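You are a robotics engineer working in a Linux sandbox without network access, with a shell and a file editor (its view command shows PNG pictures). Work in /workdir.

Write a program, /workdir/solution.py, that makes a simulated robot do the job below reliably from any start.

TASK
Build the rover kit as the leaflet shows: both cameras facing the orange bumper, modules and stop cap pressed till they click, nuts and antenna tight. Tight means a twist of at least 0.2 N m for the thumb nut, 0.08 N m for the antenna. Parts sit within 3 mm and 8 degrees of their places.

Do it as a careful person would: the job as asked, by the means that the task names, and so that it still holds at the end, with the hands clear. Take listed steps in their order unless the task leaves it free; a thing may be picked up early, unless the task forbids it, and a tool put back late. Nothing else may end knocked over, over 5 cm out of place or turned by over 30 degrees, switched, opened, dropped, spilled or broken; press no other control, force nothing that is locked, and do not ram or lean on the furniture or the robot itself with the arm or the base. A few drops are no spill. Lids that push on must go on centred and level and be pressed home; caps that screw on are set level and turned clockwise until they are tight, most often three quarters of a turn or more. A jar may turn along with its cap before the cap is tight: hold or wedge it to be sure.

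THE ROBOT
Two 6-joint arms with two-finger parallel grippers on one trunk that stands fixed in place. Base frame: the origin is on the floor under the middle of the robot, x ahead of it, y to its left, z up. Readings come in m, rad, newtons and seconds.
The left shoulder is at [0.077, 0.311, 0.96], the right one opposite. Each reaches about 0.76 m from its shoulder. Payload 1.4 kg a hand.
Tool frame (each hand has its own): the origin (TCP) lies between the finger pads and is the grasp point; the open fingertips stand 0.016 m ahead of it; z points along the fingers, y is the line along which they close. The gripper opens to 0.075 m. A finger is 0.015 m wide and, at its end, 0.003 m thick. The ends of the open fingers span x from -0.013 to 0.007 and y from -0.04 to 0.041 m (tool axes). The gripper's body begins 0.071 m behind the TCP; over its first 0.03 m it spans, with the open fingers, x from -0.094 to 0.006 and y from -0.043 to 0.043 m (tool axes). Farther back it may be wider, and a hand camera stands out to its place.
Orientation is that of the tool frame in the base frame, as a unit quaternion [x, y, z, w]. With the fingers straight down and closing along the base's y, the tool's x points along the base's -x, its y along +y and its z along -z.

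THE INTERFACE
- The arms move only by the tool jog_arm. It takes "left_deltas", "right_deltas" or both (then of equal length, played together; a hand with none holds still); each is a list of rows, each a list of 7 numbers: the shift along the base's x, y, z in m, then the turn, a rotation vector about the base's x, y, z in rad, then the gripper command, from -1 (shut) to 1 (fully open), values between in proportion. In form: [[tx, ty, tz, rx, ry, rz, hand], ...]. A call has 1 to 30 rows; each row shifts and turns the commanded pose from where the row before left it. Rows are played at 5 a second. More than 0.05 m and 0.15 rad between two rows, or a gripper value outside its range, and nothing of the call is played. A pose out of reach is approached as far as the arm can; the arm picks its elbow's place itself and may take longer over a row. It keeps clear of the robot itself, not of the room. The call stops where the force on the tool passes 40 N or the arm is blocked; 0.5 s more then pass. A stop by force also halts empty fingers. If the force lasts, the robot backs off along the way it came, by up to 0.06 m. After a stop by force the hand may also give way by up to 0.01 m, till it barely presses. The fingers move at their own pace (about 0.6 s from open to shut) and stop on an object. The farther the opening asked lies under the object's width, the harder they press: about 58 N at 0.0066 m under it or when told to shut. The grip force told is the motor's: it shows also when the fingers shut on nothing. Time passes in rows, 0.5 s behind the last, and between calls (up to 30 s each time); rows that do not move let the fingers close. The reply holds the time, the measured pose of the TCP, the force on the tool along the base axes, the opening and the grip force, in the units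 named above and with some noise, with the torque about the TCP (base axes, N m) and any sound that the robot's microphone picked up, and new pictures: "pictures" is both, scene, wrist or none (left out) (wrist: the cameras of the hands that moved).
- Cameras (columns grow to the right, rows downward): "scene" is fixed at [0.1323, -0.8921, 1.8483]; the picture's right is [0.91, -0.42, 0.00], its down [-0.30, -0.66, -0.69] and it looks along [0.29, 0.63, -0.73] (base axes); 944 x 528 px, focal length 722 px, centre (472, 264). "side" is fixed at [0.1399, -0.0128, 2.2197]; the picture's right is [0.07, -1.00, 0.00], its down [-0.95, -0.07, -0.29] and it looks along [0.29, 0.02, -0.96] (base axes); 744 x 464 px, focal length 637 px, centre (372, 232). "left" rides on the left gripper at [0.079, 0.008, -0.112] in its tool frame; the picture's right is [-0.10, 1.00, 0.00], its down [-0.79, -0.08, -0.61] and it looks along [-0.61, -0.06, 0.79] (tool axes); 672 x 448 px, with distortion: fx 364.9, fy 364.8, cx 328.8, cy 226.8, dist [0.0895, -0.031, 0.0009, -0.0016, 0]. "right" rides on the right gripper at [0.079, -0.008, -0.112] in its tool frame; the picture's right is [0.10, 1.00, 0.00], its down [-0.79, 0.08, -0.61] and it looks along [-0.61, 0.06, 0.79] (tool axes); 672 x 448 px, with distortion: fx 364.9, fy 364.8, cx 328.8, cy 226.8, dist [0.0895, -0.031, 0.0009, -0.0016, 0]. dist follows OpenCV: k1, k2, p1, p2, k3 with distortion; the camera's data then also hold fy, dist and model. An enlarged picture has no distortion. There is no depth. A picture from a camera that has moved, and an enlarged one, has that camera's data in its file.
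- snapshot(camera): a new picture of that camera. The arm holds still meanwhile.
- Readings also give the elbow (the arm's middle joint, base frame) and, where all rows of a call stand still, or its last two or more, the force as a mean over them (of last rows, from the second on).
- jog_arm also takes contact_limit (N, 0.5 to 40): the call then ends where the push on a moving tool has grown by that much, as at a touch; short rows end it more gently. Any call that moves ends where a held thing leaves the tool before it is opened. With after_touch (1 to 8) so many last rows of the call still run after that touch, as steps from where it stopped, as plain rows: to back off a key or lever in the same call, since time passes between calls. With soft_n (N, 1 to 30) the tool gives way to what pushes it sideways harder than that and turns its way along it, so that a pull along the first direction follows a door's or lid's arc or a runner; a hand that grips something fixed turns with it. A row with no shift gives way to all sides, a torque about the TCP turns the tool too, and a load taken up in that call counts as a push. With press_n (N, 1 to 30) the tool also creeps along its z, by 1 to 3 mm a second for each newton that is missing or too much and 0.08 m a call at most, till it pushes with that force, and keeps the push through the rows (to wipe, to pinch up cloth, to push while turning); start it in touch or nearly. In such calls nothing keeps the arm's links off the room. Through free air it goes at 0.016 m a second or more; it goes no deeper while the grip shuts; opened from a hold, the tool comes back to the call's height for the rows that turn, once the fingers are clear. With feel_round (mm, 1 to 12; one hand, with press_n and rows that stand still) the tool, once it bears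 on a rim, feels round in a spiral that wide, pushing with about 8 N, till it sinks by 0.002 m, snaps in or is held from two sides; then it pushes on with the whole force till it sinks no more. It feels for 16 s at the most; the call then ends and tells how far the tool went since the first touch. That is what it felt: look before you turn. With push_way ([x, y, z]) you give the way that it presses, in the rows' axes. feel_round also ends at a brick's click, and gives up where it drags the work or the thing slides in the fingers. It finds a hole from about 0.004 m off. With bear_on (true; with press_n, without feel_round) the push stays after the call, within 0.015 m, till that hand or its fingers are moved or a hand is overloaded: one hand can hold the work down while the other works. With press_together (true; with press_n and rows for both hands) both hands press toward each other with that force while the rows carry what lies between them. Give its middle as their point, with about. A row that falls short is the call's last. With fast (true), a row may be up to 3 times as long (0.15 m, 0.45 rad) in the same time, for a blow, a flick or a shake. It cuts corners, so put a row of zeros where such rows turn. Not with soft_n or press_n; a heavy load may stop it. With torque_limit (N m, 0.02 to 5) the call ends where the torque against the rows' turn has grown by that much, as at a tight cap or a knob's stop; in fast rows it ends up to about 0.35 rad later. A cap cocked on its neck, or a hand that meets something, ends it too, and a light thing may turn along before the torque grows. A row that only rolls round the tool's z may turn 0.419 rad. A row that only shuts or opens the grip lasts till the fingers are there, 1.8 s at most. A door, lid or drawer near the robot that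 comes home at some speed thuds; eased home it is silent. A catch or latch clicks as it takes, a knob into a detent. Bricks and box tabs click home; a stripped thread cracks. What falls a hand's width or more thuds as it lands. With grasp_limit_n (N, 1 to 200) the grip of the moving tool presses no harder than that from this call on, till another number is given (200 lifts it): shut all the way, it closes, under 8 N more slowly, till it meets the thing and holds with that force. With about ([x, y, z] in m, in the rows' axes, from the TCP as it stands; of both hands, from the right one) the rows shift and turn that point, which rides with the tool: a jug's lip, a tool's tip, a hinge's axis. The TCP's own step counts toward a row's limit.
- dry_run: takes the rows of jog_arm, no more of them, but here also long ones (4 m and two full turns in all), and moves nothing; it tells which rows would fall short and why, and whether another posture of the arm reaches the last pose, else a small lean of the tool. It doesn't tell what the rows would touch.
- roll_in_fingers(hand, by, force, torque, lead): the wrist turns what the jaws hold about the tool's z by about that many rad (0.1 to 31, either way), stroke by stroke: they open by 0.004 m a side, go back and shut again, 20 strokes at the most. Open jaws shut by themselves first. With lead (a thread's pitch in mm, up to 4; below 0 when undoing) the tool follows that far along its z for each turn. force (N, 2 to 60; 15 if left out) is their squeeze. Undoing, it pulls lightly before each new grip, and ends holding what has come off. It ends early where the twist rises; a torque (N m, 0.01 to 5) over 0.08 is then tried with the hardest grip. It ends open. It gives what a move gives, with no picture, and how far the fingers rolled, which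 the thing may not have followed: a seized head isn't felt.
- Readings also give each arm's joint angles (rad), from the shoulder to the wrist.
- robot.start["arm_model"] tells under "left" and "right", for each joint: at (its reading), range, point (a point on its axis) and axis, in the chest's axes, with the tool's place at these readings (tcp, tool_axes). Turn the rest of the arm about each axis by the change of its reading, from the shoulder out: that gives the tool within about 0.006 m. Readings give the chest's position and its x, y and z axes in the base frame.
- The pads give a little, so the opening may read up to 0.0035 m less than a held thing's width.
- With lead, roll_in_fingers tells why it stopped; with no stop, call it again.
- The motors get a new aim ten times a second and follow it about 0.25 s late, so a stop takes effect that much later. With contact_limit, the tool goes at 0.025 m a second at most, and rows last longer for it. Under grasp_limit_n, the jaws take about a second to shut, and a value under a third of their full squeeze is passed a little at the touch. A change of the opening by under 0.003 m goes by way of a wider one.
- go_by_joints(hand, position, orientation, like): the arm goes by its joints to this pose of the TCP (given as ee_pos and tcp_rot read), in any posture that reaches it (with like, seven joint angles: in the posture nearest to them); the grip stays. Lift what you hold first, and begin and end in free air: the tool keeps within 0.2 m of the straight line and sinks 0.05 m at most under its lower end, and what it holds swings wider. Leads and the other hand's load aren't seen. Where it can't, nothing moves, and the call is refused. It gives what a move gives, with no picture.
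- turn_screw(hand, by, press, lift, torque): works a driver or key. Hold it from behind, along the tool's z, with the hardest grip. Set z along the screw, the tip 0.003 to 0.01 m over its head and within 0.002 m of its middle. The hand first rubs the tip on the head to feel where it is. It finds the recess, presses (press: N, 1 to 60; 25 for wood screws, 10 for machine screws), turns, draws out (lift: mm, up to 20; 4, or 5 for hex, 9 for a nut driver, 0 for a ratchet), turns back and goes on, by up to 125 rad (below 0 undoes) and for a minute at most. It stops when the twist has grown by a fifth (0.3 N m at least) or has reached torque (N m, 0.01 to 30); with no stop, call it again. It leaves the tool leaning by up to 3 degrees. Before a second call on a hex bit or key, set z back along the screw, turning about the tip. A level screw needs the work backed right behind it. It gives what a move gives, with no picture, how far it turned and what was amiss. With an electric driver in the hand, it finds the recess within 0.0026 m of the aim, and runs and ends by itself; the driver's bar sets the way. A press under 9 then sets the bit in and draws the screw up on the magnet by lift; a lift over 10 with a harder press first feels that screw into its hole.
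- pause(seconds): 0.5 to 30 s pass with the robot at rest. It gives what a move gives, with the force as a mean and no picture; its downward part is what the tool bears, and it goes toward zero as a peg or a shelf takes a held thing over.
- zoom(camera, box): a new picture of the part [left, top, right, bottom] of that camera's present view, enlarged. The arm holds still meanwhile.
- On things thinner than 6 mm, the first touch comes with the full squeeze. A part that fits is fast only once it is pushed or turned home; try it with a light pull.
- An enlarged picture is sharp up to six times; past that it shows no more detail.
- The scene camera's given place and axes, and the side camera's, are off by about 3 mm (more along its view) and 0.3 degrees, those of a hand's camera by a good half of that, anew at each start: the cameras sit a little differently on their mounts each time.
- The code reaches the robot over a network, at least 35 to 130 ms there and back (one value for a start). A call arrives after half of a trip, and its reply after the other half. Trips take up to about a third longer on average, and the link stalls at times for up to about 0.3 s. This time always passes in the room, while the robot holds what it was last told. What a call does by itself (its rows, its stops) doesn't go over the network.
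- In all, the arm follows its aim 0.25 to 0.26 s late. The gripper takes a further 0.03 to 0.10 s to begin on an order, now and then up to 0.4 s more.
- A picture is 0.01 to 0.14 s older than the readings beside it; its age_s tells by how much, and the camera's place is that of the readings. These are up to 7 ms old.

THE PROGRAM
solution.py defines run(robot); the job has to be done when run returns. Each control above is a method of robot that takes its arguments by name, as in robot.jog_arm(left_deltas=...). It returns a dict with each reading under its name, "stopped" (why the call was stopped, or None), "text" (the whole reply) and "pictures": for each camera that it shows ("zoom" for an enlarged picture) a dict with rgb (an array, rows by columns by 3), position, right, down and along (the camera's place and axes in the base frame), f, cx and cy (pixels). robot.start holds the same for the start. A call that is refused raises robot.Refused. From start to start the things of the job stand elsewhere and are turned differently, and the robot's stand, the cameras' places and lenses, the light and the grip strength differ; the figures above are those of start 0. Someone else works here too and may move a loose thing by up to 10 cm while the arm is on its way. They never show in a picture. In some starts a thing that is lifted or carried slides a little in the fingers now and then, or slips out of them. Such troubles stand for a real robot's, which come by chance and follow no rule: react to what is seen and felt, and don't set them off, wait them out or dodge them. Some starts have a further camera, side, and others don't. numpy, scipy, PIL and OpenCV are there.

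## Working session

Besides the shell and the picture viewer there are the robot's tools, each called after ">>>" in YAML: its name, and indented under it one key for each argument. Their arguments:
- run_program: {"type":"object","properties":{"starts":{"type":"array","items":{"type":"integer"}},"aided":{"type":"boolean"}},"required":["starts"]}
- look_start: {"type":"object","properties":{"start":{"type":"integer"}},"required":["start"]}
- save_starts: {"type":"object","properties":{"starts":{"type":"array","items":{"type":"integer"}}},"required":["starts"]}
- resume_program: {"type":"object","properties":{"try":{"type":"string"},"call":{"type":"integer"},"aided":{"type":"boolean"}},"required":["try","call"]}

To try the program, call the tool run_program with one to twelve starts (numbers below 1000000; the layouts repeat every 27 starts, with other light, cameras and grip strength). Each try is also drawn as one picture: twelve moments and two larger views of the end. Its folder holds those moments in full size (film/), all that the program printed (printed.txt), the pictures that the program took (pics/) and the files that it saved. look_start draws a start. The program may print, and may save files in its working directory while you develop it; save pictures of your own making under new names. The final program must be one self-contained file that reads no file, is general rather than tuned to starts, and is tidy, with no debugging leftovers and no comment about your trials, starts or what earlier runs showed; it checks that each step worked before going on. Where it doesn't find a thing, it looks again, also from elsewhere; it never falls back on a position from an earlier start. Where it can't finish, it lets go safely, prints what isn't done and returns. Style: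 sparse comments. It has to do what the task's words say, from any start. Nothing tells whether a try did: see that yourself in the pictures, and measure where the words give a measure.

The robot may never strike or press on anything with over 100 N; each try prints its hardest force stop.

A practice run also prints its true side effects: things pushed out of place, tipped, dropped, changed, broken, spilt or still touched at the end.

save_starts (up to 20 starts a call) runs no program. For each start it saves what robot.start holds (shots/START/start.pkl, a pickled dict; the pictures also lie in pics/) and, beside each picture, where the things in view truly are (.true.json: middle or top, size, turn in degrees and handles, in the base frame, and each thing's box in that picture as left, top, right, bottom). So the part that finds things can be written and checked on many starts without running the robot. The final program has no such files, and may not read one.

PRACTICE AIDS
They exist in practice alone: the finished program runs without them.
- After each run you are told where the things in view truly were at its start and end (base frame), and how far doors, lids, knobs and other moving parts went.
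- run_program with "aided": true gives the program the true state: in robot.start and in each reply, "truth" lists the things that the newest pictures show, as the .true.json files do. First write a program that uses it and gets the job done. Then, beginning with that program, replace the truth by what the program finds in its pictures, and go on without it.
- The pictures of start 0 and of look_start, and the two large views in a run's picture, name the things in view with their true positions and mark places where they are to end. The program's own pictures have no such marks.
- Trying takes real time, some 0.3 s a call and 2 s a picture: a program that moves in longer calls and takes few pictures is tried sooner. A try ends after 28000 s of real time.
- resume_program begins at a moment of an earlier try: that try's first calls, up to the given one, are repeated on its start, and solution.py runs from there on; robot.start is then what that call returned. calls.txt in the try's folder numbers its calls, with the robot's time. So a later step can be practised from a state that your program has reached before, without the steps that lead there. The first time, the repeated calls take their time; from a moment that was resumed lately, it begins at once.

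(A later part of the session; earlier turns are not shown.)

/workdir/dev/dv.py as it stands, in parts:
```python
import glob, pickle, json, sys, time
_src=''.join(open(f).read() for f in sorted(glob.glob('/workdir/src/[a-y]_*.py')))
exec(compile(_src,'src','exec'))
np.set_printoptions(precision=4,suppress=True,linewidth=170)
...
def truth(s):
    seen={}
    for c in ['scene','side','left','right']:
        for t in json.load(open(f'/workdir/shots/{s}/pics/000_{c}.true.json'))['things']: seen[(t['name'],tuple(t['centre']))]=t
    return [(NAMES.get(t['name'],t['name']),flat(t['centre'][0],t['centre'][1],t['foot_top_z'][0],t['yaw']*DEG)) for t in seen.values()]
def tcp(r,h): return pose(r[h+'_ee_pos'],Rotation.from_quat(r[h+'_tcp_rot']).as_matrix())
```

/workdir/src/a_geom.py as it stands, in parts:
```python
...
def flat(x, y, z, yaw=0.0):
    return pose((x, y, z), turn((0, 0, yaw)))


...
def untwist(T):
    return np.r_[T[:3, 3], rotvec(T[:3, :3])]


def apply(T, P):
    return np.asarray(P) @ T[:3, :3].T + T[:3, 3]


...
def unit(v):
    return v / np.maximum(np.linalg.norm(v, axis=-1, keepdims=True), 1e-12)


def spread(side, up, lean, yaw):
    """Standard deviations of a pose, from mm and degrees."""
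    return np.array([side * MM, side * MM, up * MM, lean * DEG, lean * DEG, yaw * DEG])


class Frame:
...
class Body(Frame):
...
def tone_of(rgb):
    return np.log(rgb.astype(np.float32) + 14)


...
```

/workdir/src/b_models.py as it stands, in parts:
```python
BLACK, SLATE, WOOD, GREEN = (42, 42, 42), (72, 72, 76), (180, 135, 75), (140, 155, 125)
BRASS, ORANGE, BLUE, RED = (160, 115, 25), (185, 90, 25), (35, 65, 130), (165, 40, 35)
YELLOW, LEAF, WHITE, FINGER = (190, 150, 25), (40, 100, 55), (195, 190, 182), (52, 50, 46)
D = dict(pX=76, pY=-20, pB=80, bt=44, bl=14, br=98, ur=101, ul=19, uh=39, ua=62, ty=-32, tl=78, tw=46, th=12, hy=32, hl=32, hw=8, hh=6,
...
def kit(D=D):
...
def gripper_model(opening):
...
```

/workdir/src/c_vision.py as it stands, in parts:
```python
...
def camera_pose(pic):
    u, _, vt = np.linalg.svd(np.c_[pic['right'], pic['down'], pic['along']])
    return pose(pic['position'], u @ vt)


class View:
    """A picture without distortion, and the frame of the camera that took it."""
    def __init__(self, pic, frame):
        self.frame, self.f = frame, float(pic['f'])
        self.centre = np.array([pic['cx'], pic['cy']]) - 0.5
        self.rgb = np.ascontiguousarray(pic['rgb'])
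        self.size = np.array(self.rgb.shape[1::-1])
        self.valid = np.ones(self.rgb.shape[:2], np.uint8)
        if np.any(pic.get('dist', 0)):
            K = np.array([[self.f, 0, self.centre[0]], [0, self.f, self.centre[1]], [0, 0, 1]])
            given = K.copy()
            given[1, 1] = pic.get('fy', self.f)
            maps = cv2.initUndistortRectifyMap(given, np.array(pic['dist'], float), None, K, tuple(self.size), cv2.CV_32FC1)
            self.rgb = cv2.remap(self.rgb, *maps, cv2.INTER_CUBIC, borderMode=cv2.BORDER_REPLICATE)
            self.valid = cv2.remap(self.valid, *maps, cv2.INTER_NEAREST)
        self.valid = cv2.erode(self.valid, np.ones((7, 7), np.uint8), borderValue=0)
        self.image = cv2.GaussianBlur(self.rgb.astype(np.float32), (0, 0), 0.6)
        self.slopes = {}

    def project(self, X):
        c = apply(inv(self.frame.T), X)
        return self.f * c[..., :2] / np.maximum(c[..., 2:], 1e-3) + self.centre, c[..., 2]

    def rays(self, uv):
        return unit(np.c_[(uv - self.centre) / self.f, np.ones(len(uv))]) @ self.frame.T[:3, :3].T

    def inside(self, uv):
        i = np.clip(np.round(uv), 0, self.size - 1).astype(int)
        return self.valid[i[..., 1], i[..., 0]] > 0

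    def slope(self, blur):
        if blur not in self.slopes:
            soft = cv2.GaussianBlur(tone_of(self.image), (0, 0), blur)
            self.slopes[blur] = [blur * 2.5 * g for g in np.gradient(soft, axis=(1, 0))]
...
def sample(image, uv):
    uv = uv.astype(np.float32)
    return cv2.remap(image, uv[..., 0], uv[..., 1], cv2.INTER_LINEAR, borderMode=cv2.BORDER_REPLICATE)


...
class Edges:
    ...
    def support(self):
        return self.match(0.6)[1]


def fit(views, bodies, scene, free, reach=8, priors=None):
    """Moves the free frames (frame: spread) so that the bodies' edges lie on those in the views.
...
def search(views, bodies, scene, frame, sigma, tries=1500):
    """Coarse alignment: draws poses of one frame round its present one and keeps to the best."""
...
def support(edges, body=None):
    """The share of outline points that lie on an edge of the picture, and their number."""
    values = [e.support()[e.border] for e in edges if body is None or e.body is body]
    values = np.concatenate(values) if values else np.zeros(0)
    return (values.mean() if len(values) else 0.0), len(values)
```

View /tmp/m.png

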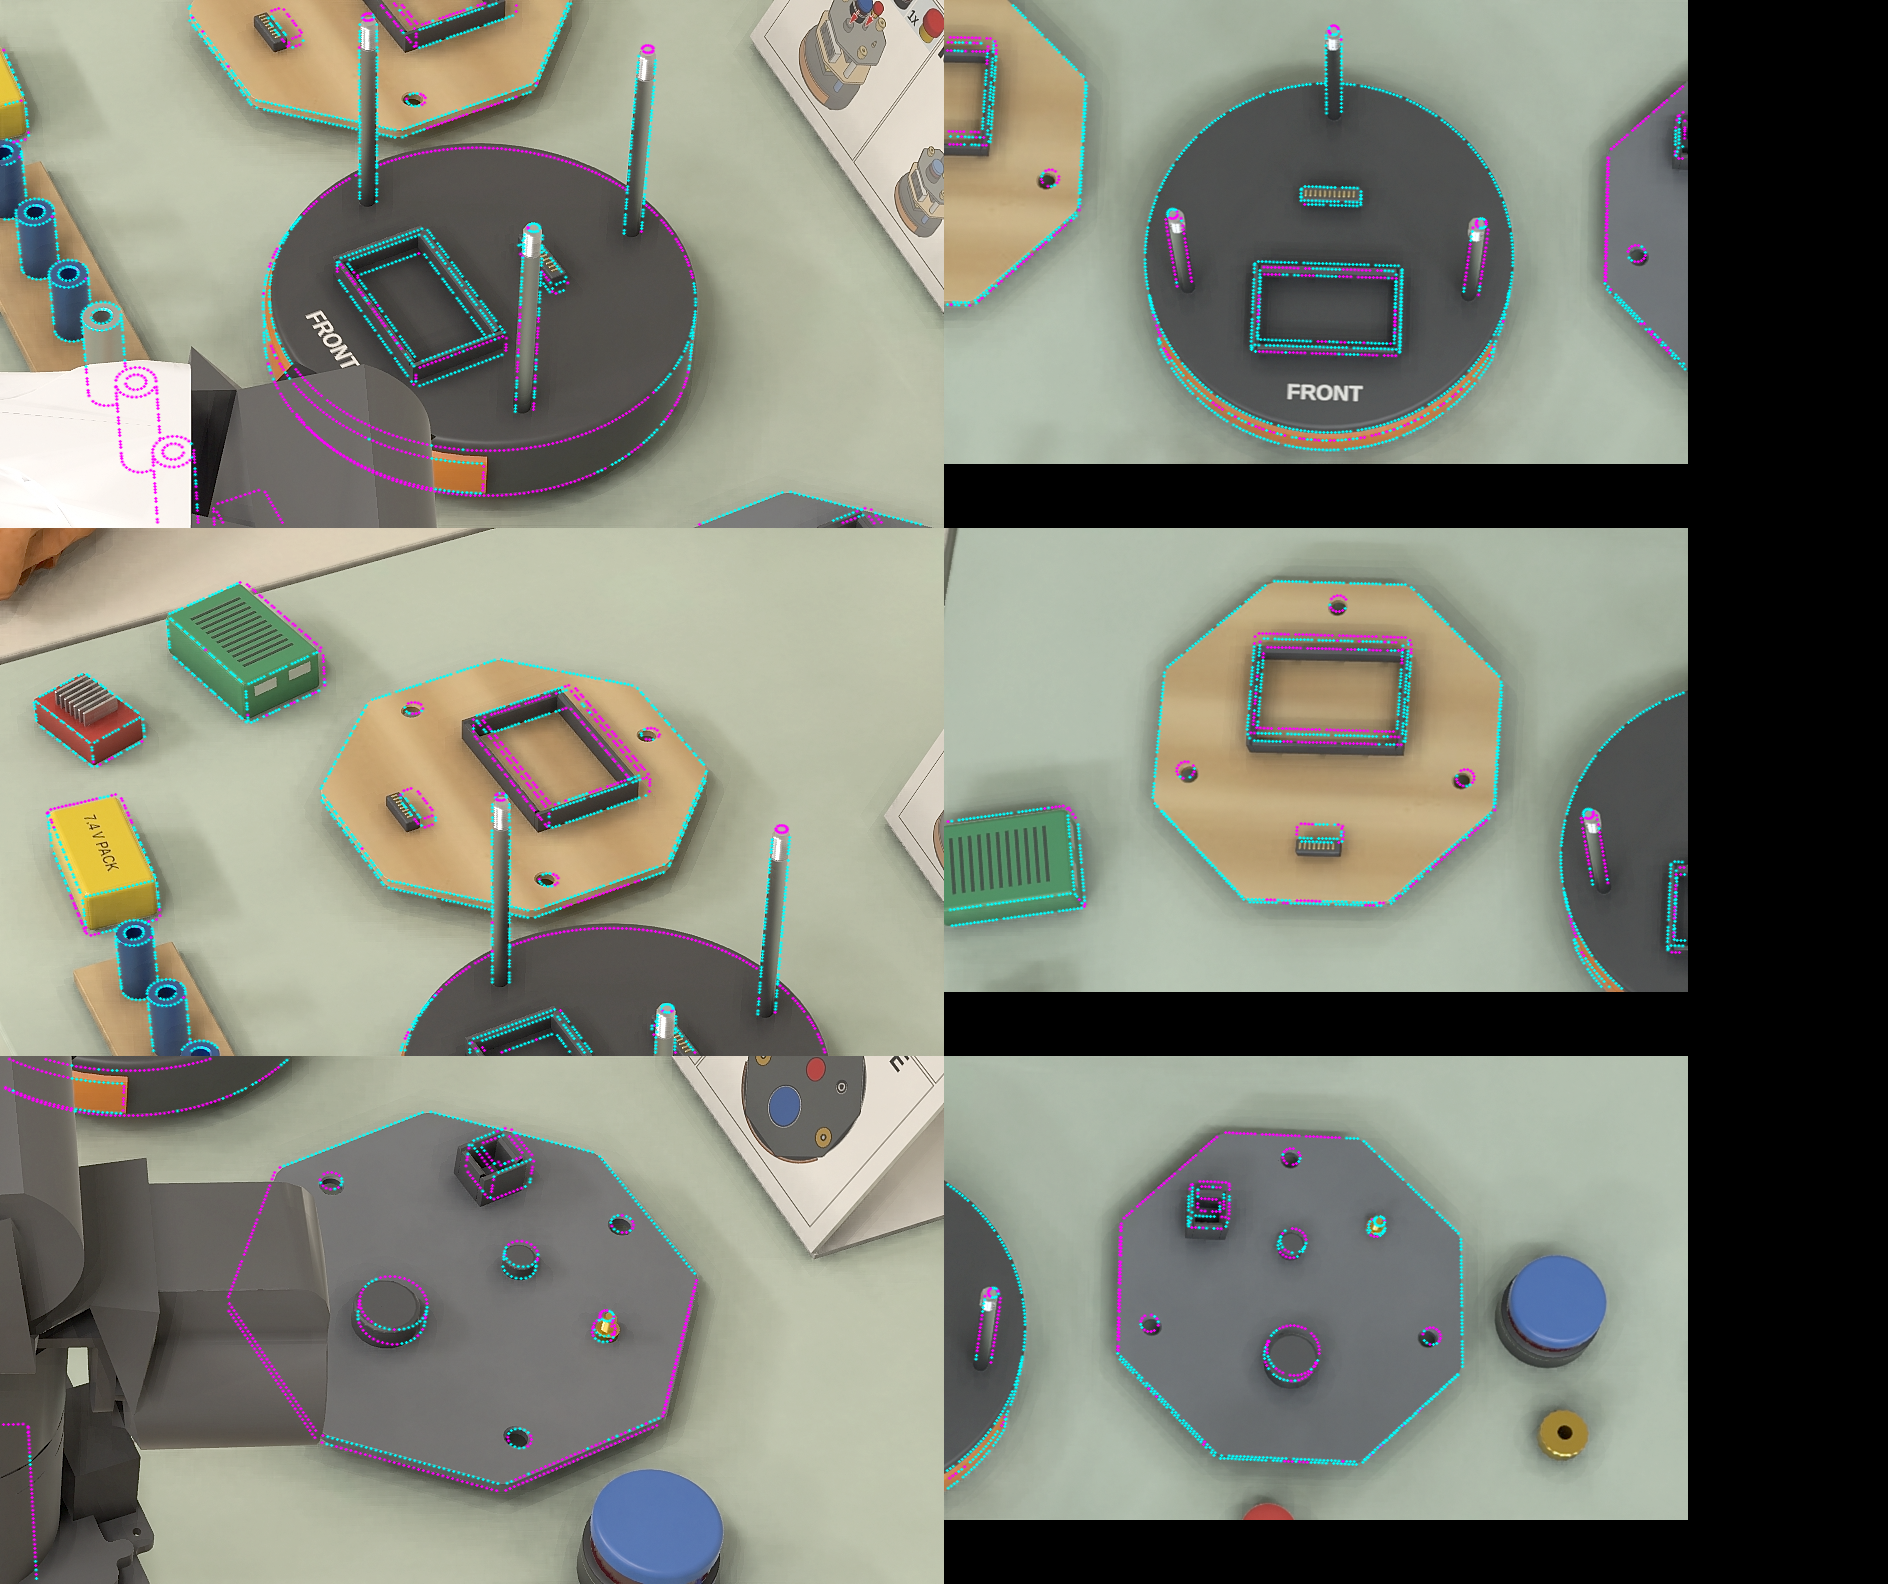

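```bash
cd /workdir/dev; cat > t2.py <<'EOF'
from dv import *
M=kit()
from collections import defaultdict
S=defaultdict(list)
def bench_colour(v):
    g=np.stack(np.meshgrid(np.linspace(0.42,0.8,40),np.linspace(-0.5,0.45,90),[BENCH]),-1).reshape(-1,3)
    uv,z=v.project(g); uv=uv[v.inside(uv)&(z>0)]
    c=sample(v.image,uv[None])[0]; t=tone_of(c)
    green=t[:,1]-(t[:,0]+t[:,2])/2
    k=(green>0.06)&(green<0.3)&(t.mean(1)>4.3)&(t[:,1]-t[:,0]>-0.06)
    return np.median(c[k],0),k.mean()
for s in range(17):
    st=pickle.load(open(f'../shots/{s}/start.pkl','rb'))
    B=[Body(n,M[n],T) for n,T in truth(s)]
    o=[]
    for c in ('scene','side'):
        v=View(st['pictures'][c],Frame(camera_pose(st['pictures'][c])))
        search([v],B,B,v.frame,spread(3,5,.3,.3),400)
        g,fr=bench_colour(v); o.append((g.round(),round(fr,2)))
        for b in B:
            P={'base':(30,55,44),'plywood deck':(40,-35,5),'top deck':(40,-5,5),'battery':(0,10,26),'computer':(0,-20,26),'driver':(-20,0,16),'stereo camera':(0,0,26),'nut':(8,0,16),'mast':(0,0,102),'short spacer':(0,0,25),'long spacer':(0,0,30)}[b.name]
            uv,_=v.project(apply(b.T,np.array([P])*MM))
            if v.inside(uv)[0]: S[b.name,c].append(sample(v.image,uv[None])[0,0]*np.array(GREEN)/g)
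    print(s,o)
for k in sorted(S):
    a=np.array(S[k]); t=tone_of(a); m=np.median(t,0); d=t-m; l=d.mean(1); ch=np.linalg.norm(d-l[:,None],axis=1)
    print(k,np.median(a,0).round(),'lum',np.percentile(l,[15,85]).round(2),'chroma',np.percentile(ch,[50,85]).round(2))
EOF
python3 t2.py
```

```text
0 [(array([149., 154., 128.], dtype=float32), np.float64(0.52)), (array([127., 140., 121.], dtype=float32), np.float64(0.63))]
1 [(array([162., 175., 149.], dtype=float32), np.float64(0.57)), (array([165., 175., 155.], dtype=float32), np.float64(0.59))]
2 [(array([133., 135., 110.], dtype=float32), np.float64(0.56)), (array([128., 134., 109.], dtype=float32), np.float64(0.57))]
3 [(array([140., 141., 116.], dtype=float32), np.float64(0.54)), (array([122., 127., 106.], dtype=float32), np.float64(0.59))]
4 [(array([146., 155., 143.], dtype=float32), np.float64(0.46)), (array([120., 131., 118.], dtype=float32), np.float64(0.61))]
5 [(array([188., 199., 171.], dtype=float32), np.float64(0.59)), (array([153., 168., 147.], dtype=float32), np.float64(0.57))]
6 [(array([152., 154., 131.], dtype=float32), np.float64(0.52)), (array([130., 134., 115.], dtype=float32), np.float64(0.58))]
7 [(array([162., 164., 127.], dtype=float32), np.float64(0.54)), (array([162., 163., 134.], dtype=float32), np.float64(0.61))]
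8 [(array([155., 164., 142.], dtype=float32), np.float64(0.56)), (array([144., 158., 138.], dtype=float32), np.float64(0.63))]
9 [(array([161., 171., 149.], dtype=float32), np.float64(0.58)), (array([139., 145., 123.], dtype=float32), np.float64(0.62))]
10 [(array([149., 149., 125.], dtype=float32), np.float64(0.48)), (array([130., 133., 112.], dtype=float32), np.float64(0.59))]
11 [(array([143., 149., 123.], dtype=float32), np.float64(0.59)), (array([164., 172., 145.], dtype=float32), np.float64(0.6))]
12 [(array([167., 176., 154.], dtype=float32), np.float64(0.57)), (array([188., 192., 169.], dtype=float32), np.float64(0.54))]
13 [(array([138., 148., 126.], dtype=float32), np.float64(0.59)), (array([137., 148., 130.], dtype=float32), np.float64(0.61))]
14 [(array([159., 164., 142.], dtype=float32), np.float64(0.54)), (array([158., 167., 150.], dtype=float32), np.float64(0.61))]
15 [(array([187., 195., 165.], dtype=float32), np.float64(0.59)), (array([172., 174., 144.], dtype=float32), np.float64(0.61))]
16 [(array([149., 157., 136.], dtype=float32), np.float64(0.56)), (array([127., 148., 135.], dtype=float32), np.float64(0.6))]
('base', 'scene') [47. 49. 44.] lum [-0.04  0.03] chroma [0.01 0.01]
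('base', 'side') [46. 48. 44.] lum [-0.04  0.06] chroma [0.01 0.02]
('battery', 'scene') [190. 165.  33.] lum [-0.08  0.05] chroma [0.04 0.13]
('battery', 'side') [192. 167.  35.] lum [-0.11  0.13] chroma [0.06 0.17]
('computer', 'scene') [ 53. 113.  64.] lum [-0.05  0.08] chroma [0.03 0.05]
('computer', 'side') [ 58. 117.  69.] lum [-0.1   0.11] chroma [0.02 0.04]
('driver', 'scene') [125.  45.  36.] lum [-0.07  0.39] chroma [0.08 0.69]
('driver', 'side') [119.  56.  47.] lum [-0.15  0.21] chroma [0.13 0.23]
('long spacer', 'scene') [103.  97.  71.] lum [-0.06  0.06] chroma [0.05 0.09]
('long spacer', 'side') [116. 117. 101.] lum [-0.52  0.21] chroma [0.02 0.03]
('mast', 'scene') [190. 193. 175.] lum [-0.07  0.08] chroma [0.02 0.03]
('mast', 'side') [192. 203. 180.] lum [-0.69  0.05] chroma [0.02 0.04]
('nut', 'scene') [116.  92.  31.] lum [-0.09  0.14] chroma [0.11 0.28]
('nut', 'side') [120.  95.  28.] lum [-0.11  0.44] chroma [0.08 0.23]
('plywood deck', 'scene') [167. 142.  88.] lum [-0.03  0.04] chroma [0.01 0.02]
('plywood deck', 'side') [165. 139.  86.] lum [-0.04  0.08] chroma [0.01 0.02]
('short spacer', 'scene') [30. 51. 78.] lum [-0.13  0.24] chroma [0.05 0.09]
('short spacer', 'side') [19. 35. 67.] lum [-0.22  0.3 ] chroma [0.09 0.18]
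('stereo camera', 'scene') [131. 131. 114.] lum [-0.92  0.13] chroma [0.02 0.04]
('stereo camera', 'side') [147. 153. 139.] lum [-0.15  0.33] chroma [0.02 0.04]
('top deck', 'scene') [80. 85. 80.] lum [-0.02  0.02] chroma [0.01 0.01]
('top deck', 'side') [82. 87. 82.] lum [-0.04  0.03] chroma [0.01 0.01]
```

```bash
cd /workdir/src && python3 - <<'EOF'
import re
s=open('b_models.py').read()
s=s.replace('''BLACK, SLATE, WOOD, GREEN = (42, 42, 42), (72, 72, 76), (180, 135, 75), (140, 155, 125)
BRASS, ORANGE, BLUE, RED = (160, 115, 25), (185, 90, 25), (35, 65, 130), (165, 40, 35)
YELLOW, LEAF, WHITE, FINGER = (190, 150, 25), (40, 100, 55), (195, 190, 182), (52, 50, 46)''','''BLACK, SLATE, WOOD, GREEN = (44, 46, 42), (81, 86, 81), (166, 140, 87), (140, 155, 125)
BRASS, ORANGE, BLUE, RED = (135, 105, 28), (175, 95, 30), (38, 68, 125), (155, 47, 38)
YELLOW, LEAF, WHITE, FINGER = (185, 160, 33), (52, 110, 63), (185, 190, 172), (52, 53, 47)
SILVER = (150, 154, 139)''')
s=s.replace("ty=-32","ty=-33").replace("cy=27","cy=22").replace("sy=-55","sy=-62").replace("pB=80","pB=78").replace("bt=44","bt=45").replace("ly=-35","ly=-38").replace("my=46","my=42").replace("mx=-46","mx=-47")
open('b_models.py','w').write(s)
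s=open('c_vision.py').read()
s=s.replace('''        self.slopes = {}

''','''        self.slopes = {}

    def balance(self):
        """The gain that gives the bench its usual colour, or None if too little of it shows."""
        grid = np.stack(np.meshgrid(np.linspace(0.42, 0.8, 40), np.linspace(-0.5, 0.45, 90), [BENCH]), -1).reshape(-1, 3)
        uv, z = self.project(grid)
        uv = uv[self.inside(uv) & (z > 0.05)]
        if len(uv) < 300:
            return None
        rgb = sample(self.image, uv[None])[0]
        t = tone_of(rgb)
        green = t[:, 1] - (t[:, 0] + t[:, 2]) / 2
        bench = (green > 0.05) & (green < 0.3) & (t.mean(1) > 4.3) & (t[:, 1] - t[:, 0] > -0.06)
        return (np.array(GREEN) / np.median(rgb[bench], 0)).astype(np.float32) if bench.sum() > 150 else None

''',1)
s+='''# ---------------------------------------------------------------- finding things on the bench

CELL = 2.5 * MM
PLAN = np.stack(np.meshgrid(np.arange(0.33, 0.88, CELL), np.arange(-0.56, 0.58, CELL), indexing='ij'), -1)

# colour, its tolerance in hue and brightness, the height, length and width (mm; no width: round) of its face, its foot
LOOKS = {
    'base': (BLACK, 0.10, 0.25, 45, 190, None, 0),
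    'plywood deck': (WOOD, 0.12, 0.3, 21, 185, None, 16),
    'top deck': (SLATE, 0.07, 0.18, 21, 185, None, 16),
    'rack': (WOOD, 0.14, 0.35, 8, 380, 48, 0),
    'battery': (YELLOW, 0.25, 0.35, 26, 70, 38, 0),
    'computer': (LEAF, 0.16, 0.45, 26, 76, 50, 0),
    'driver': (RED, 0.3, 0.45, 16, 50, 34, 0),
    'stereo camera': (SILVER, 0.045, 0.45, 26, 88, 24, 0),
    'lidar': (BLUE, 0.22, 0.45, 42, 48, None, 0),
    'stop cap': (RED, 0.3, 0.45, 20, 31, None, 0),
    'nut': (BRASS, 0.25, 0.45, 16, 26, None, 0),
}


def likeness(tone, name):
    colour, hue, light = LOOKS[name][:3]
    d = tone - tone_of(np.array(colour))
    level = d.mean(-1)
    return np.exp(-0.5 * (((d - level[..., None]) ** 2).sum(-1) / hue ** 2 + (level / light) ** 2))


def candidates(views, name, count=4):
    """Places on the bench whose colour and outline suit the thing: (score, pose), best first."""
    height, long, wide, foot = LOOKS[name][3:]
    X = np.dstack([PLAN, np.full(PLAN.shape[:2], BENCH + height * MM)])
    like = np.zeros(PLAN.shape[:2], np.float32)
    for view in views:
        uv, z = view.project(X)
        like = np.where(view.inside(uv) & (z > 0.05), likeness(tone_of(sample(view.image, uv)), name), like)
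    n = int((long / 2 + 30) * MM / CELL)
    a, b = np.mgrid[-n:n + 1, -n:n + 1] * CELL / MM
    yaws = np.radians(np.arange(-180, 0, 3 if name == 'rack' else 10) if wide else [-90])
    yaws = yaws[np.abs(yaws + np.pi / 2) < 0.5] if name == 'rack' else yaws
    scores = []
    for yaw in yaws:
        u, v = a * np.cos(yaw) + b * np.sin(yaw), b * np.cos(yaw) - a * np.sin(yaw)
        out = np.maximum(np.abs(u) - long / 2, np.abs(v) - wide / 2) if wide else np.hypot(u, v) - long / 2
        inner, ring = out < 0, (out > 2) & (out < 22)
        scores.append(cv2.filter2D(like.astype(np.float32), -1, (inner / inner.sum() - ring / ring.sum()).astype(np.float32)))
    best, at = np.max(scores, 0), np.argmax(scores, 0)
    found = []
    for _ in range(count):
        i, j = np.unravel_index(np.argmax(best), best.shape)
        if best[i, j] < 0.1:
            break
        found.append((float(best[i, j]), flat(*PLAN[i, j], BENCH + foot * MM, yaws[at[i, j]])))
        best[np.linalg.norm(PLAN - PLAN[i, j], axis=2) < min(0.75 * long, 60) * MM] = 0
    return found


def settle(views, body, scene, side=5.0, yaw=8.0):
    """Aligns one thing that lies level; gives its support and the number of points seen."""
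    yaw = 0.0 if body.name in ROUND else yaw
    search(views, [body], scene, body, spread(side, 0, 0, yaw), 600)
    edges, _ = fit(views, [body], scene, {body: spread(side, 0, 0, yaw)}, 6)
    return support(edges)


'''
s=s.replace("CELL = 2.5 * MM","ROUND = ('short spacer', 'long spacer', 'nut', 'lidar', 'stop cap', 'antenna')\nCELL = 2.5 * MM")
open('c_vision.py','w').write(s)
EOF
cd /workdir/dev; cat > t3.py <<'EOF'
from dv import *
M=kit()
for s in range(17):
    st=pickle.load(open(f'../shots/{s}/start.pkl','rb')); TR=truth(s)
    for c in ('scene',):
        v=View(st['pictures'][c],Frame(camera_pose(st['pictures'][c]))); v.image*=v.balance()
        o=[]
        for n in LOOKS:
            C=candidates([v],n,4)
            tr=[T for m,T in TR if m==n]
            o.append(n[:4]+':'+','.join('%.0f%s'%(100*sc,'*' if any(np.linalg.norm(T[:2,3]-t[:2,3])<0.02 for t in tr) else '') for sc,T in C))
        print(s,' '.join(o))
EOF
time python3 t3.py
```

```text
0 base:66*,32,32,32 plyw:59*,28,25,21 top :61*,26,26,19 rack:28,28,23,20 batt:79*,14,11 comp:71*,16 driv:70,51*,45,21 ster:46,43,42,42 lida:83,61,18,13 stop:81,71,55,30 nut:70*,66,53,39
1 base:72*,41,32,29 plyw:71*,26,23,22 top :68*,26,26,21 rack:28,22,21,19 batt:83*,11 comp:81* driv:64,47*,43,35 ster:51*,36,36,36 lida:81,50,12,12 stop:76,73,69,52 nut:61,57*,54*,45
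2 base:63*,35,35,30 plyw:66*,25,23,21 top :63*,28,24,20 rack:40,31,30,26 batt:82*,10 comp:82* driv:61,39*,20,18 ster:58*,48,43,41 lida:82,53,13,13 stop:79,46,38,19 nut:63,62*,62*,37
3 base:50*,30,23,22 plyw:57*,23,23,21 top :64*,25,24,22 rack:40,33,30,26 batt:44*,12 comp:58* driv:41,38*,19,18 ster:55*,49,47,45 lida:79,16,15,15 stop:73,48,21,20 nut:73*,73,66*,61
4 base:58*,37,30,26 plyw:66*,26,22,21 top :69*,28,24,20 rack:31,27,24,21 batt:78*,12 comp:75*,10 driv:68,52,38*,26 ster:47,46,42,42 lida:65,40,28,14 stop:59,54,53,26 nut:59*,57*,54,50
5 base:61*,48,34,27 plyw:68*,27,24,24 top :66*,28,27,21 rack:32,26,26,22 batt:78*,10 comp:80* driv:70,44*,18,16 ster:53*,45,42,40 lida:76,48,13,12 stop:67,47,22,21 nut:54*,53*,53,50
6 base:55*,36,33,25 plyw:63*,24,23,22 top :64*,28,20,19 rack:31,25,21,21 batt:85*,11,11 comp:76* driv:46*,32,21,15 ster:45,44,43,43* lida:66,36,25,13 stop:60,45,22,20 nut:60*,56,50,46
7 base:59*,35,34,24 plyw:61*,26,20,20 top :68*,28,21,21 rack:38,32,30,26 batt:82*,15,11 comp:74* driv:69,49,40*,22 ster:46,40,37,37 lida:61,43,28,13 stop:75,60,59,49 nut:64*,61,60*,53
8 base:74*,34,30,26 plyw:69*,26,24,22 top :63*,26,25,23 rack:35,33,27,26 batt:83*,11 comp:86*,11 driv:72,61,48*,45 ster:42,38*,36,34 lida:79,54,14,12 stop:77,64,57,42 nut:56*,56*,56,44
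9 base:73*,35,31,28 plyw:70*,25,23,23 top :67*,29,25,21 rack:50,39,39,32 batt:78*,11 comp:85*,12 driv:73,45*,42,20 ster:58,38,35,34 lida:80,55,14,12 stop:75,70,51,38 nut:54,53*,40,34
10 base:64*,28,27,23 plyw:65*,25,24,21 top :62*,29,24,19 rack:34,33,26,26 batt:82* comp:77* driv:43*,30,19,18 ster:44,43,41,39 lida:84,26,22,19 stop:56,43,24,21 nut:61*,60,46,43
11 base:74*,50,40,30 plyw:69*,28,24,22 top :66*,27,25,22 rack:48,38,37,33 batt:75*,10 comp:73*,16,10 driv:38,35,18,17 ster:56*,46,38,37 lida:82,71,13,12 stop:74,55,20,19 nut:60*,58*,58,54
12 base:62*,38,28,25 plyw:64*,22,22,21 top :75*,32,23,21 rack:37,32,28,27 batt:60* comp:72*,10 driv:67,40,26*,21 ster:54*,46,45,43 lida:64,46,19,12 stop:67,64,46,34 nut:60,57*,56,56*
13 base:77*,45,30,29 plyw:67*,27,25,21 top :73*,28,25,23 rack:36,28,26,23 batt:22* comp:75*,11 driv:38,31*,20,17 ster:66*,42,39,37 lida:82,73,13,13 stop:73,46,20,20 nut:57,55*,54*,49
14 base:68*,33,25,24 plyw:69*,32,22,21 top :66*,28,24,21 rack:34,27,25,24 batt:56* comp:65*,13 driv:65,42,40,20 ster:54,54,49,42 lida:74,56,20,11 stop:74,69,60,26 nut:68,65*,65*,49
15 base:71*,35,30,26 plyw:71*,26,24,22 top :69*,26,25,21 rack:40,37,31,30 batt:73*,10 comp:81*,11 driv:71,63,47,41* ster:46,45*,41,40 lida:76,53,13,12 stop:78,64,57,51 nut:59,58*,58*,47
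16 base:67*,39,38,26 plyw:60*,25,22,20 top :65*,26,25,19 rack:24,19,17,17 batt:54* comp:63*,14 driv:45,31,20,18 ster:57*,52,45,40 lida:84,16,13,12 stop:81,38,20,20 nut:69*,68,68*,54
real	0m36.580s
user	0m31.345s
sys	0m1.388s
```

```bash
cd /workdir/dev; cat > t4.py <<'EOF'
from dv import *
M=kit()
out={}
for s,runs in ((0,['006_start0','007_start0','004_start0']),(3,['006_start3']),(7,['006_start7'])):
    st=pickle.load(open(f'../shots/{s}/start.pkl','rb'))
    B=[Body(n,M[n],T) for n,T in truth(s)]
    cams={c:Frame(camera_pose(st['pictures'][c])) for c in('scene','side')}
    gain={c:View(p,Frame(camera_pose(p))).balance() for c,p in st['pictures'].items()}
    mount={h:inv(tcp(st,h))@camera_pose(st['pictures'][h]) for h in('left','right')}
    V=[];H=[]
    for run in runs:
        last=st
        for n,tag,k,r in pickle.load(open(f'../runs/{run}/log.pkl','rb')):
            if 'left_ee_pos' in r and n!='start': last=r
            if n not in('zoom','snapshot'): continue
            c=k['camera']; p=list(r['pictures'].values())[0]
            if c in cams: v=View(p,cams[c]); V.append(v)
            else:
                if n=='snapshot':
                    tool=Frame(camera_pose(p)@inv(mount[c])); cam=Frame(mount[c],tool)
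                    H.append(dict(h=c,tool=tool,read=tool.local.copy(),views=[],q=np.array(last[c+'_joint angles']),w=last[c+'_grip_width'],run=run))
                v=View(p,cam); H[-1]['views'].append(v)
            g=gain[c] if gain[c] is not None else np.ones(3,np.float32)
            v.image*=g
    for c in cams: search([v for v in V if v.frame is cams[c]][:6],B,B,cams[c],spread(3,5,.3,.3),500)
    fit(V,B,B,{c:spread(3,5,.3,.3) for c in cams.values()},10)
    sv=[v for v in V if v.frame is cams['side']]
    for n in('lidar','stop cap','nut'):
        for sc,T in candidates(sv,n,8):
            if -0.42<T[1,3]<-0.1 and all(np.linalg.norm(T[:2,3]-b.T[:2,3])>0.03 for b in B):
                b=Body(n,M[n],T); print(s,n,sc,T[:2,3],settle(V,b,B)); B.append(b); break
    sp=sorted([b for b in B if 'spacer' in b.name],key=lambda b:-b.T[1,3])
    d=(sp[5].T[:3,3]-sp[0].T[:3,3])/5; yaw=np.arctan2(d[1],d[0]); print(np.linalg.norm(d))
    p=sp[0].T[:3,3]+6*d; B.append(Body('antenna',M['antenna'],flat(p[0],p[1],0.748,yaw)))
    p=sp[0].T[:3,3]+unit(d)*0.16; B.append(Body('rack',M['rack'],flat(p[0],p[1],0.74,yaw)))
    for x in H:
        G=B+[Body('g',gripper_model(x['w']),None,x['tool'])]
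        search(x['views'][:1],B,G,x['tool'],spread(4,4,3,3),2500)
        E,C=fit(x['views'][:1],B,G,{x['tool']:spread(4,4,3,3)},8)
        d=untwist(inv(x['read'])@x['tool'].local); w=x['tool'].local[:3,3]-x['read'][:3,3]
        print(s,x['h'],x['q'][[0,1,3,4,5,6]].round(2),(w*1000).round(1),(d[3:]/DEG).round(1),'%.2f %d'%support(E))
    out[s]=(B,cams,V,H)
import dill
EOF
sed -i 's/^import dill/pickle.dump(out,open("\/tmp\/views.pkl","wb"))/' t4.py; sed -i "s/exec(compile(_src,'src','exec'))/exec(compile(_src,'src','exec'))/" dv.py; sed -i "s/^import glob, pickle/import glob, pickle/" dv.py; sed -i 's/^    out\[s\]=(B,cams,V,H)/    for v in V+[v for x in H for v in x["views"]]: v.slopes={}; v.image=v.image.astype(np.float16)\n    pickle.dump((B,cams,V,H),open(f"\/tmp\/views{s}.pkl","wb"))/' t4.py; sed -i '$d' t4.py;  time python3 t4.py
```

```text
0 lidar 0.8008804321289062 [ 0.675  -0.3425] (np.float64(0.5064454285813096), 507)
0 stop cap 0.7991238236427307 [ 0.5425 -0.1975] (np.float64(0.23986445169118362), 338)
0 nut 0.749774158000946 [ 0.61   -0.3525] (np.float64(0.6796293043556901), 189)
0.04480714228780943
0 left [-0.23  0.28  1.51  1.35  1.56 -0.23] [-0.7 -7.2  1.7] [ 1.3 -0.3 -2. ] 0.65 678
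0 left [-0.08  0.49  1.51  0.96  1.56 -0.08] [-2.9 -5.1 -0. ] [ 0.6  0.  -2.3] 0.58 820
0 left [-0.    0.46  1.57  0.94  1.57 -0.7 ] [-4.7 -2.4  0.1] [ 0.8 -0.4 -2.2] 0.57 702
0 left [-0.14  0.48  1.55  0.95  1.55  0.55] [-0.4 -3.2  3.8] [ 1.1  1.4 -1.8] 0.58 393
0 left [ 0.32  0.44  1.51  1.01  1.55 -0.1 ] [-2.3 -0.1 -0.1] [ 0.9  0.7 -1.9] 0.56 1105
0 left [ 0.58  0.64  1.05  1.35  1.57 -0.03] [-3.4  1.7 -1.2] [ 1.   0.5 -1.9] 0.59 881
0 left [0.58 0.47 1.32 1.14 1.71 0.56] [-1.3  0.6 -1.7] [ 0.7  1.5 -1.5] 0.55 1242
0 left [ 0.37  0.55  1.25  0.9   1.55 -0.06] [-4.5  1.9 -1.8] [ 1.   0.5 -1.5] 0.58 1123
0 left [ 0.32  0.58  1.3   0.65  1.51 -0.09] [-3.6  1.1 -2.8] [ 1.1  0.5 -1.3] 0.60 875
0 left [0.38 0.62 1.24 0.72 1.82 0.39] [ 0.4 -0.4 -2.7] [ 0.2  1.7 -0.9] 0.66 726
0 left [ 0.18  0.64  1.18  0.86  1.16 -0.68] [-1.7  7.  -1.9] [ 1.8 -0.1 -2.3] 0.54 935
0 left [ 0.03  0.59  1.49  0.53  1.49 -0.13] [-1.9 -1.6 -2.4] [ 1.1  0.2 -1.3] 0.59 698
0 left [-0.18  0.73  1.37  0.63  1.43 -0.32] [-2.4 -2.2  0. ] [ 1.  -0.  -1.7] 0.61 416
0 left [-0.13  0.64  1.3   1.11  1.14 -1.33] [-3.   3.1  1.5] [ 0.4 -1.2 -2.2] 0.55 966
0 left [ 0.07  0.12  2.19  0.58  1.54 -0.1 ] [-2.5 -2.9  0.5] [ 1.2  0.2 -2.2] 0.65 637
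0 right [-0.06  0.24  1.55  1.35  1.57 -0.06] [2.3 4.4 4.8] [-0.2  1.2  5.4] 0.62 713
0 right [0.08 0.49 1.51 0.97 1.58 0.07] [0.7 1.9 1.3] [0.2 1.1 5.2] 0.56 884
0 right [0.   0.46 1.58 0.93 1.57 0.7 ] [ 3.5 -0.5  2. ] [0.3 1.4 4.9] 0.63 446
0 right [ 0.14  0.48  1.55  0.95  1.6  -0.55] [-2.2 -2.1 -0.7] [-1.1  0.6  5.3] 0.64 873
0 right [0.46 0.52 1.38 1.06 1.58 0.02] [ 0.8 -3.9  1.7] [-0.2  1.6  5.1] 0.57 1056
0 right [0.69 0.85 0.67 1.51 1.58 0.07] [ 0.2 -4.2  0.8] [-0.1  1.4  5. ] 0.55 1039
0 right [0.68 0.64 1.06 1.25 1.73 0.67] [ 1.7 -2.7 -1. ] [0.7 1.2 4.8] 0.56 1367
0 right [0.48 0.66 1.07 0.97 1.6  0.05] [-2.2 -3.7 -1.1] [-0.2  1.3  4.9] 0.60 986
0 right [0.44 0.68 1.15 0.7  1.58 0.  ] [-0.2 -3.7 -3.6] [-0.6  1.2  4.5] 0.65 801
0 right [0.5  0.76 0.99 0.86 1.89 0.5 ] [ 3.3 -4.9 -2.2] [0.1 1.7 4.1] 0.55 665
0 right [ 0.3   0.7   1.1   0.84  1.22 -0.56] [-2.5 -6.6 -1.4] [-1.   0.8  5.2] 0.58 953
0 right [ 0.17  0.62  1.45  0.55  1.56 -0.02] [ 1.5 -1.4 -3.7] [-0.8  1.1  4.6] 0.47 786
0 right [-0.05  0.69  1.42  0.6   1.48 -0.2 ] [-0.9  1.5  0.1] [-0.4  1.2  5.1] 0.52 423
0 right [ 0.    0.6   1.37  1.01  1.17 -1.18] [-3.8 -2.4 -1.1] [-0.7  0.   5.7] 0.56 881
0 right [0.27 0.15 2.15 0.59 1.59 0.08] [ 0.9 -1.7  0.6] [-0.4  1.1  5.1] 0.61 710
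0 right [-0.    0.27  2.66 -0.56  1.56 -0.  ] [ 0.1  2.  -1.7] [-0.   1.1  5. ] 0.60 618
0 right [-0.05  0.72  1.79 -0.14  1.35 -0.22] [-1.3  1.1 -2.1] [-0.5  1.1  5.5] 0.57 506
0 right [ 0.55  0.23  2.28 -0.07  1.64  0.09] [ 0.4 -2.1 -2.4] [-0.1  1.3  4.7] 0.54 1297
0 left [-0.3   0.36  2.51 -0.52  1.48 -0.09] [-3.6 -4.8 -0.7] [ 1.2  0.4 -2.4] 0.66 331
0 left [-0.04  0.68  1.92 -0.24  1.43 -0.15] [-1.6  0.2 -1.1] [ 0.9  0.8 -1.9] 0.61 566
0 left [ 0.32  0.56  1.56  0.24  1.54 -0.02] [-1.9  5.1 -3.7] [ 1.7  0.7 -1. ] 0.56 848
0 left [ 0.25  0.53  1.13  1.31  1.56 -0.1 ] [-2.7  0.1 -0.2] [ 1.1  0.4 -1.9] 0.59 1149
0 left [0.39 0.56 1.23 0.91 1.58 0.03] [-4.3  2.5 -2.1] [ 1.   0.5 -1.5] 0.59 1060
0 right [0.13 0.38 1.67 0.92 1.59 0.12] [1.8 2.8 2.7] [0.5 1.4 5.5] 0.54 872
0 right [0.12 0.48 1.67 0.47 1.59 0.02] [-0.1  2.7 -0.8] [0.3 1.4 4.9] 0.55 676
0 right [0.11 0.48 1.68 0.47 1.59 0.02] [-0.1  2.9 -0.6] [0.3 1.3 4.9] 0.54 691
0 right [0.61 0.2  2.15 0.5  1.76 0.58] [ 2.  -2.6 -0.4] [0.5 1.1 4.9] 0.60 922
3 lidar 0.750457227230072 [ 0.7375 -0.34  ] (np.float64(0.4116839837668226), 187)
3 stop cap 0.7395397424697876 [ 0.49 -0.2 ] (np.float64(0.4104580082834572), 146)
3 nut 0.6740598082542419 [ 0.49   -0.3425] (np.float64(0.609521863230491), 116)
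0.045011109739707594
3 left [-0.23  0.28  1.51  1.35  1.57 -0.23] [ 0.6 -7.5  2.2] [ 0.1  0.7 -7. ] 0.62 675
3 left [-0.08  0.49  1.51  0.96  1.56 -0.08] [-2.6 -3.4 -0.3] [-0.4  0.8 -7.1] 0.55 846
3 left [-0.    0.46  1.58  0.94  1.57 -0.7 ] [-5.   0.3 -0.6] [ 0.7  0.6 -7.1] 0.61 837
3 left [-0.14  0.48  1.55  0.94  1.55  0.55] [ 1.4 -4.2  2.4] [-0.6  1.2 -6.9] 0.62 490
3 left [ 0.32  0.44  1.52  1.01  1.55 -0.1 ] [-1.9  0.9 -0.4] [-0.1  1.4 -6.8] 0.53 1110
3 left [ 0.57  0.63  1.06  1.36  1.56 -0.03] [-2.6  2.4 -2.6] [-0.4  1.1 -6.8] 0.60 1049
3 left [0.57 0.47 1.32 1.14 1.71 0.56] [ 0.8  1.8 -3.7] [-0.8  1.2 -6.5] 0.56 1327
3 left [ 0.36  0.54  1.27  0.89  1.54 -0.06] [-4.5  2.7 -4.7] [ 0.1  0.8 -6.2] 0.54 1126
3 left [ 0.32  0.58  1.29  0.66  1.51 -0.09] [-2.3  1.9 -5.7] [ 0.3  1.1 -6.2] 0.59 859
3 left [0.38 0.61 1.24 0.72 1.83 0.39] [ 1.4  4.8 -5.2] [ 0.1  1.7 -5.3] 0.64 693
3 left [ 0.18  0.64  1.19  0.84  1.16 -0.68] [-3.5  4.1 -4.9] [ 1.3  0.9 -7.4] 0.56 965
3 left [ 0.03  0.58  1.5   0.52  1.49 -0.13] [-1.9 -4.4 -4.1] [-0.5  0.9 -6.5] 0.58 768
3 left [-0.18  0.72  1.37  0.63  1.42 -0.32] [-0.2 -4.2  1.8] [ 0.4  2.4 -7.6] 0.58 423
3 left [-0.14  0.64  1.3   1.11  1.15 -1.33] [-3.6  3.3  0.4] [ 1.1  0.2 -7.5] 0.56 979
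3 left [ 0.07  0.11  2.19  0.58  1.54 -0.1 ] [-2.6 -0.8 -0.5] [ 0.3  0.9 -6.9] 0.58 735
3 right [-0.06  0.24  1.56  1.35  1.56 -0.07] [0.9 1.5 2.7] [ 1.3 -1.8  3.3] 0.55 681
3 right [0.07 0.49 1.51 0.96 1.58 0.06] [-0.5 -1.7  0.9] [ 0.3 -2.4  3. ] 0.51 812
3 right [0.   0.46 1.57 0.94 1.58 0.7 ] [0.7 1.5 2.8] [-0.5 -2.2  2.7] 0.61 417
3 right [ 0.14  0.48  1.56  0.94  1.59 -0.55] [-2.8 -0.   1.9] [ 2.1 -1.3  3.1] 0.61 743
3 right [0.46 0.52 1.38 1.06 1.57 0.01] [-0.1  1.3  0.2] [ 1.6 -1.9  2.9] 0.55 1066
3 right [0.68 0.86 0.67 1.52 1.58 0.07] [-0.3  3.5 -2.2] [ 1.7 -2.   2.7] 0.59 1117
3 right [0.69 0.63 1.06 1.25 1.73 0.66] [ 0.4  4.5 -1.2] [ 0.5 -2.6  3. ] 0.57 1387
3 right [0.49 0.66 1.08 0.96 1.6  0.05] [-3.5  4.3  0.7] [ 1.6 -2.   2.6] 0.61 998
3 right [0.44 0.69 1.12 0.72 1.58 0.  ] [-3.1  4.   0.1] [ 1.4 -2.2  2.5] 0.58 772
3 right [0.5  0.76 0.99 0.86 1.89 0.49] [1.4 3.3 3.3] [ 0.5 -1.6  2.4] 0.61 558
3 right [ 0.3   0.68  1.12  0.82  1.22 -0.56] [-1.7 -2.6  2.1] [ 1.4 -0.3  2.6] 0.56 868
3 right [ 0.16  0.61  1.46  0.54  1.56 -0.02] [4.6 1.6 3.7] [ 0.5 -1.   1.7] 0.52 643
3 right [-0.05  0.7   1.42  0.59  1.48 -0.21] [-1.5  1.8  2.5] [ 1.1 -2.   2.7] 0.51 352
3 right [ 0.    0.6   1.37  1.01  1.17 -1.18] [-3.4 -2.3  0.7] [2.3 0.4 2.4] 0.52 860
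3 right [0.27 0.15 2.15 0.59 1.59 0.09] [-1.6  0.2  2.5] [ 1.1 -2.2  3. ] 0.65 747
7 lidar 0.7483164668083191 [ 0.745  -0.3275] (np.float64(0.5094232099323603), 336)
7 stop cap 0.7949979305267334 [ 0.5275 -0.2   ] (np.float64(0.19323192109570156), 289)
7 nut 0.7453373074531555 [ 0.5075 -0.3175] (np.float64(0.22788656802595147), 148)
0.04480714228780942
7 left [-0.23  0.28  1.51  1.35  1.56 -0.23] [-0.1 -1.9 -0.2] [ 0.1 -0.2  4.6] 0.66 690
7 left [-0.08  0.49  1.52  0.96  1.56 -0.08] [-2.3 -2.7  0. ] [-0.8 -0.1  4.1] 0.60 742
7 left [-0.01  0.46  1.58  0.94  1.57 -0.7 ] [-0.8 -1.1 -0.3] [-0.8  0.4  4. ] 0.60 617
7 left [-0.14  0.48  1.55  0.95  1.55  0.55] [-3.9 -4.3 -1. ] [-0.1 -0.6  4.7] 0.59 426
7 left [ 0.32  0.43  1.52  1.01  1.55 -0.11] [ 1.3  2.  -0.5] [-0.3  0.2  4.6] 0.59 1242
7 left [ 0.58  0.64  1.04  1.36  1.56 -0.04] [ 2.4  2.1 -2.3] [-0.4  0.1  4.6] 0.63 905
7 left [0.57 0.47 1.32 1.14 1.71 0.56] [ 0.1  1.5 -1.3] [-0.4  0.1  4.8] 0.60 1392
7 left [ 0.37  0.55  1.26  0.9   1.55 -0.06] [-0.4  1.2 -1.6] [-0.2  0.3  4.9] 0.59 1150
7 left [ 0.32  0.58  1.3   0.65  1.51 -0.09] [ 0.7  1.2 -2.6] [0.  0.4 4.9] 0.62 785
7 left [0.39 0.62 1.23 0.73 1.84 0.39] [-0.4  3.3 -1.2] [0.2 0.5 5.2] 0.63 743
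7 left [ 0.18  0.64  1.19  0.84  1.16 -0.68] [ 4.1  2.7 -2.8] [0.7 0.6 4.5] 0.58 984
7 left [ 0.03  0.59  1.5   0.53  1.5  -0.13] [-1.3 -0.7 -2.3] [-0.3 -0.1  5. ] 0.57 769
7 left [-0.18  0.73  1.36  0.63  1.43 -0.32] [-1.3 -1.1  0.9] [-0.5  0.6  4.8] 0.59 531
7 left [-0.13  0.64  1.31  1.1   1.15 -1.33] [2.2 2.5 0.2] [-0.   0.5  4.4] 0.56 1060
7 left [ 0.07  0.12  2.19  0.58  1.54 -0.1 ] [-0.9  0.   0.4] [-0.2  0.1  4.4] 0.67 687
7 right [-0.06  0.23  1.57  1.34  1.56 -0.06] [0.1 2.1 6.2] [-0.4  0.6  6. ] 0.60 711
7 right [0.07 0.49 1.51 0.97 1.58 0.07] [-1.1 -3.5  2.6] [-1.1  0.6  5.9] 0.49 813
7 right [0.01 0.46 1.58 0.93 1.57 0.7 ] [ 0.1 -1.   2.7] [-0.2  0.8  5.6] 0.65 427
7 right [ 0.14  0.47  1.56  0.94  1.59 -0.56] [-2.9 -2.9  1.6] [-0.8 -0.2  5.9] 0.64 759
7 right [0.46 0.52 1.4  1.05 1.58 0.02] [ 0.1 -3.7  2.6] [-0.4  0.6  6. ] 0.55 1141
7 right [0.68 0.85 0.68 1.52 1.58 0.07] [ 1.  -4.9  2.3] [-0.4  0.7  5.8] 0.58 1097
7 right [0.69 0.63 1.06 1.25 1.73 0.67] [ 0.7 -3.   1.6] [0.1 0.9 5.7] 0.58 1397
7 right [0.49 0.66 1.08 0.97 1.6  0.04] [-2.6 -4.3  0.9] [-0.3  0.6  5.7] 0.60 998
7 right [0.44 0.68 1.13 0.72 1.58 0.  ] [-0.8 -5.4 -1.1] [-0.6  0.5  5.4] 0.62 820
7 right [0.5  0.75 1.01 0.84 1.9  0.49] [ 1.7 -3.5 -1.3] [0.3 1.2 5.1] 0.64 656
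7 right [ 0.3   0.69  1.11  0.83  1.22 -0.56] [-0.9 -8.2 -0.5] [-0.9  0.1  5.6] 0.56 890
7 right [ 0.16  0.61  1.47  0.53  1.56 -0.02] [ 2.8 -5.5 -2.2] [-1.5  0.6  5. ] 0.52 699
7 right [-0.05  0.69  1.44  0.58  1.48 -0.21] [-3.  -0.9  1. ] [-0.4  0.2  5.9] 0.49 394
7 right [ 0.    0.6   1.37  1.02  1.17 -1.19] [-3.7 -3.7  0.3] [ 0.2 -0.4  6.1] 0.55 882
7 right [0.27 0.15 2.15 0.58 1.59 0.09] [-0.9 -1.9  2.4] [-0.5  0.4  5.9] 0.63 739
real	4m33.903s
user	4m13.780s
sys	0m7.269s
```

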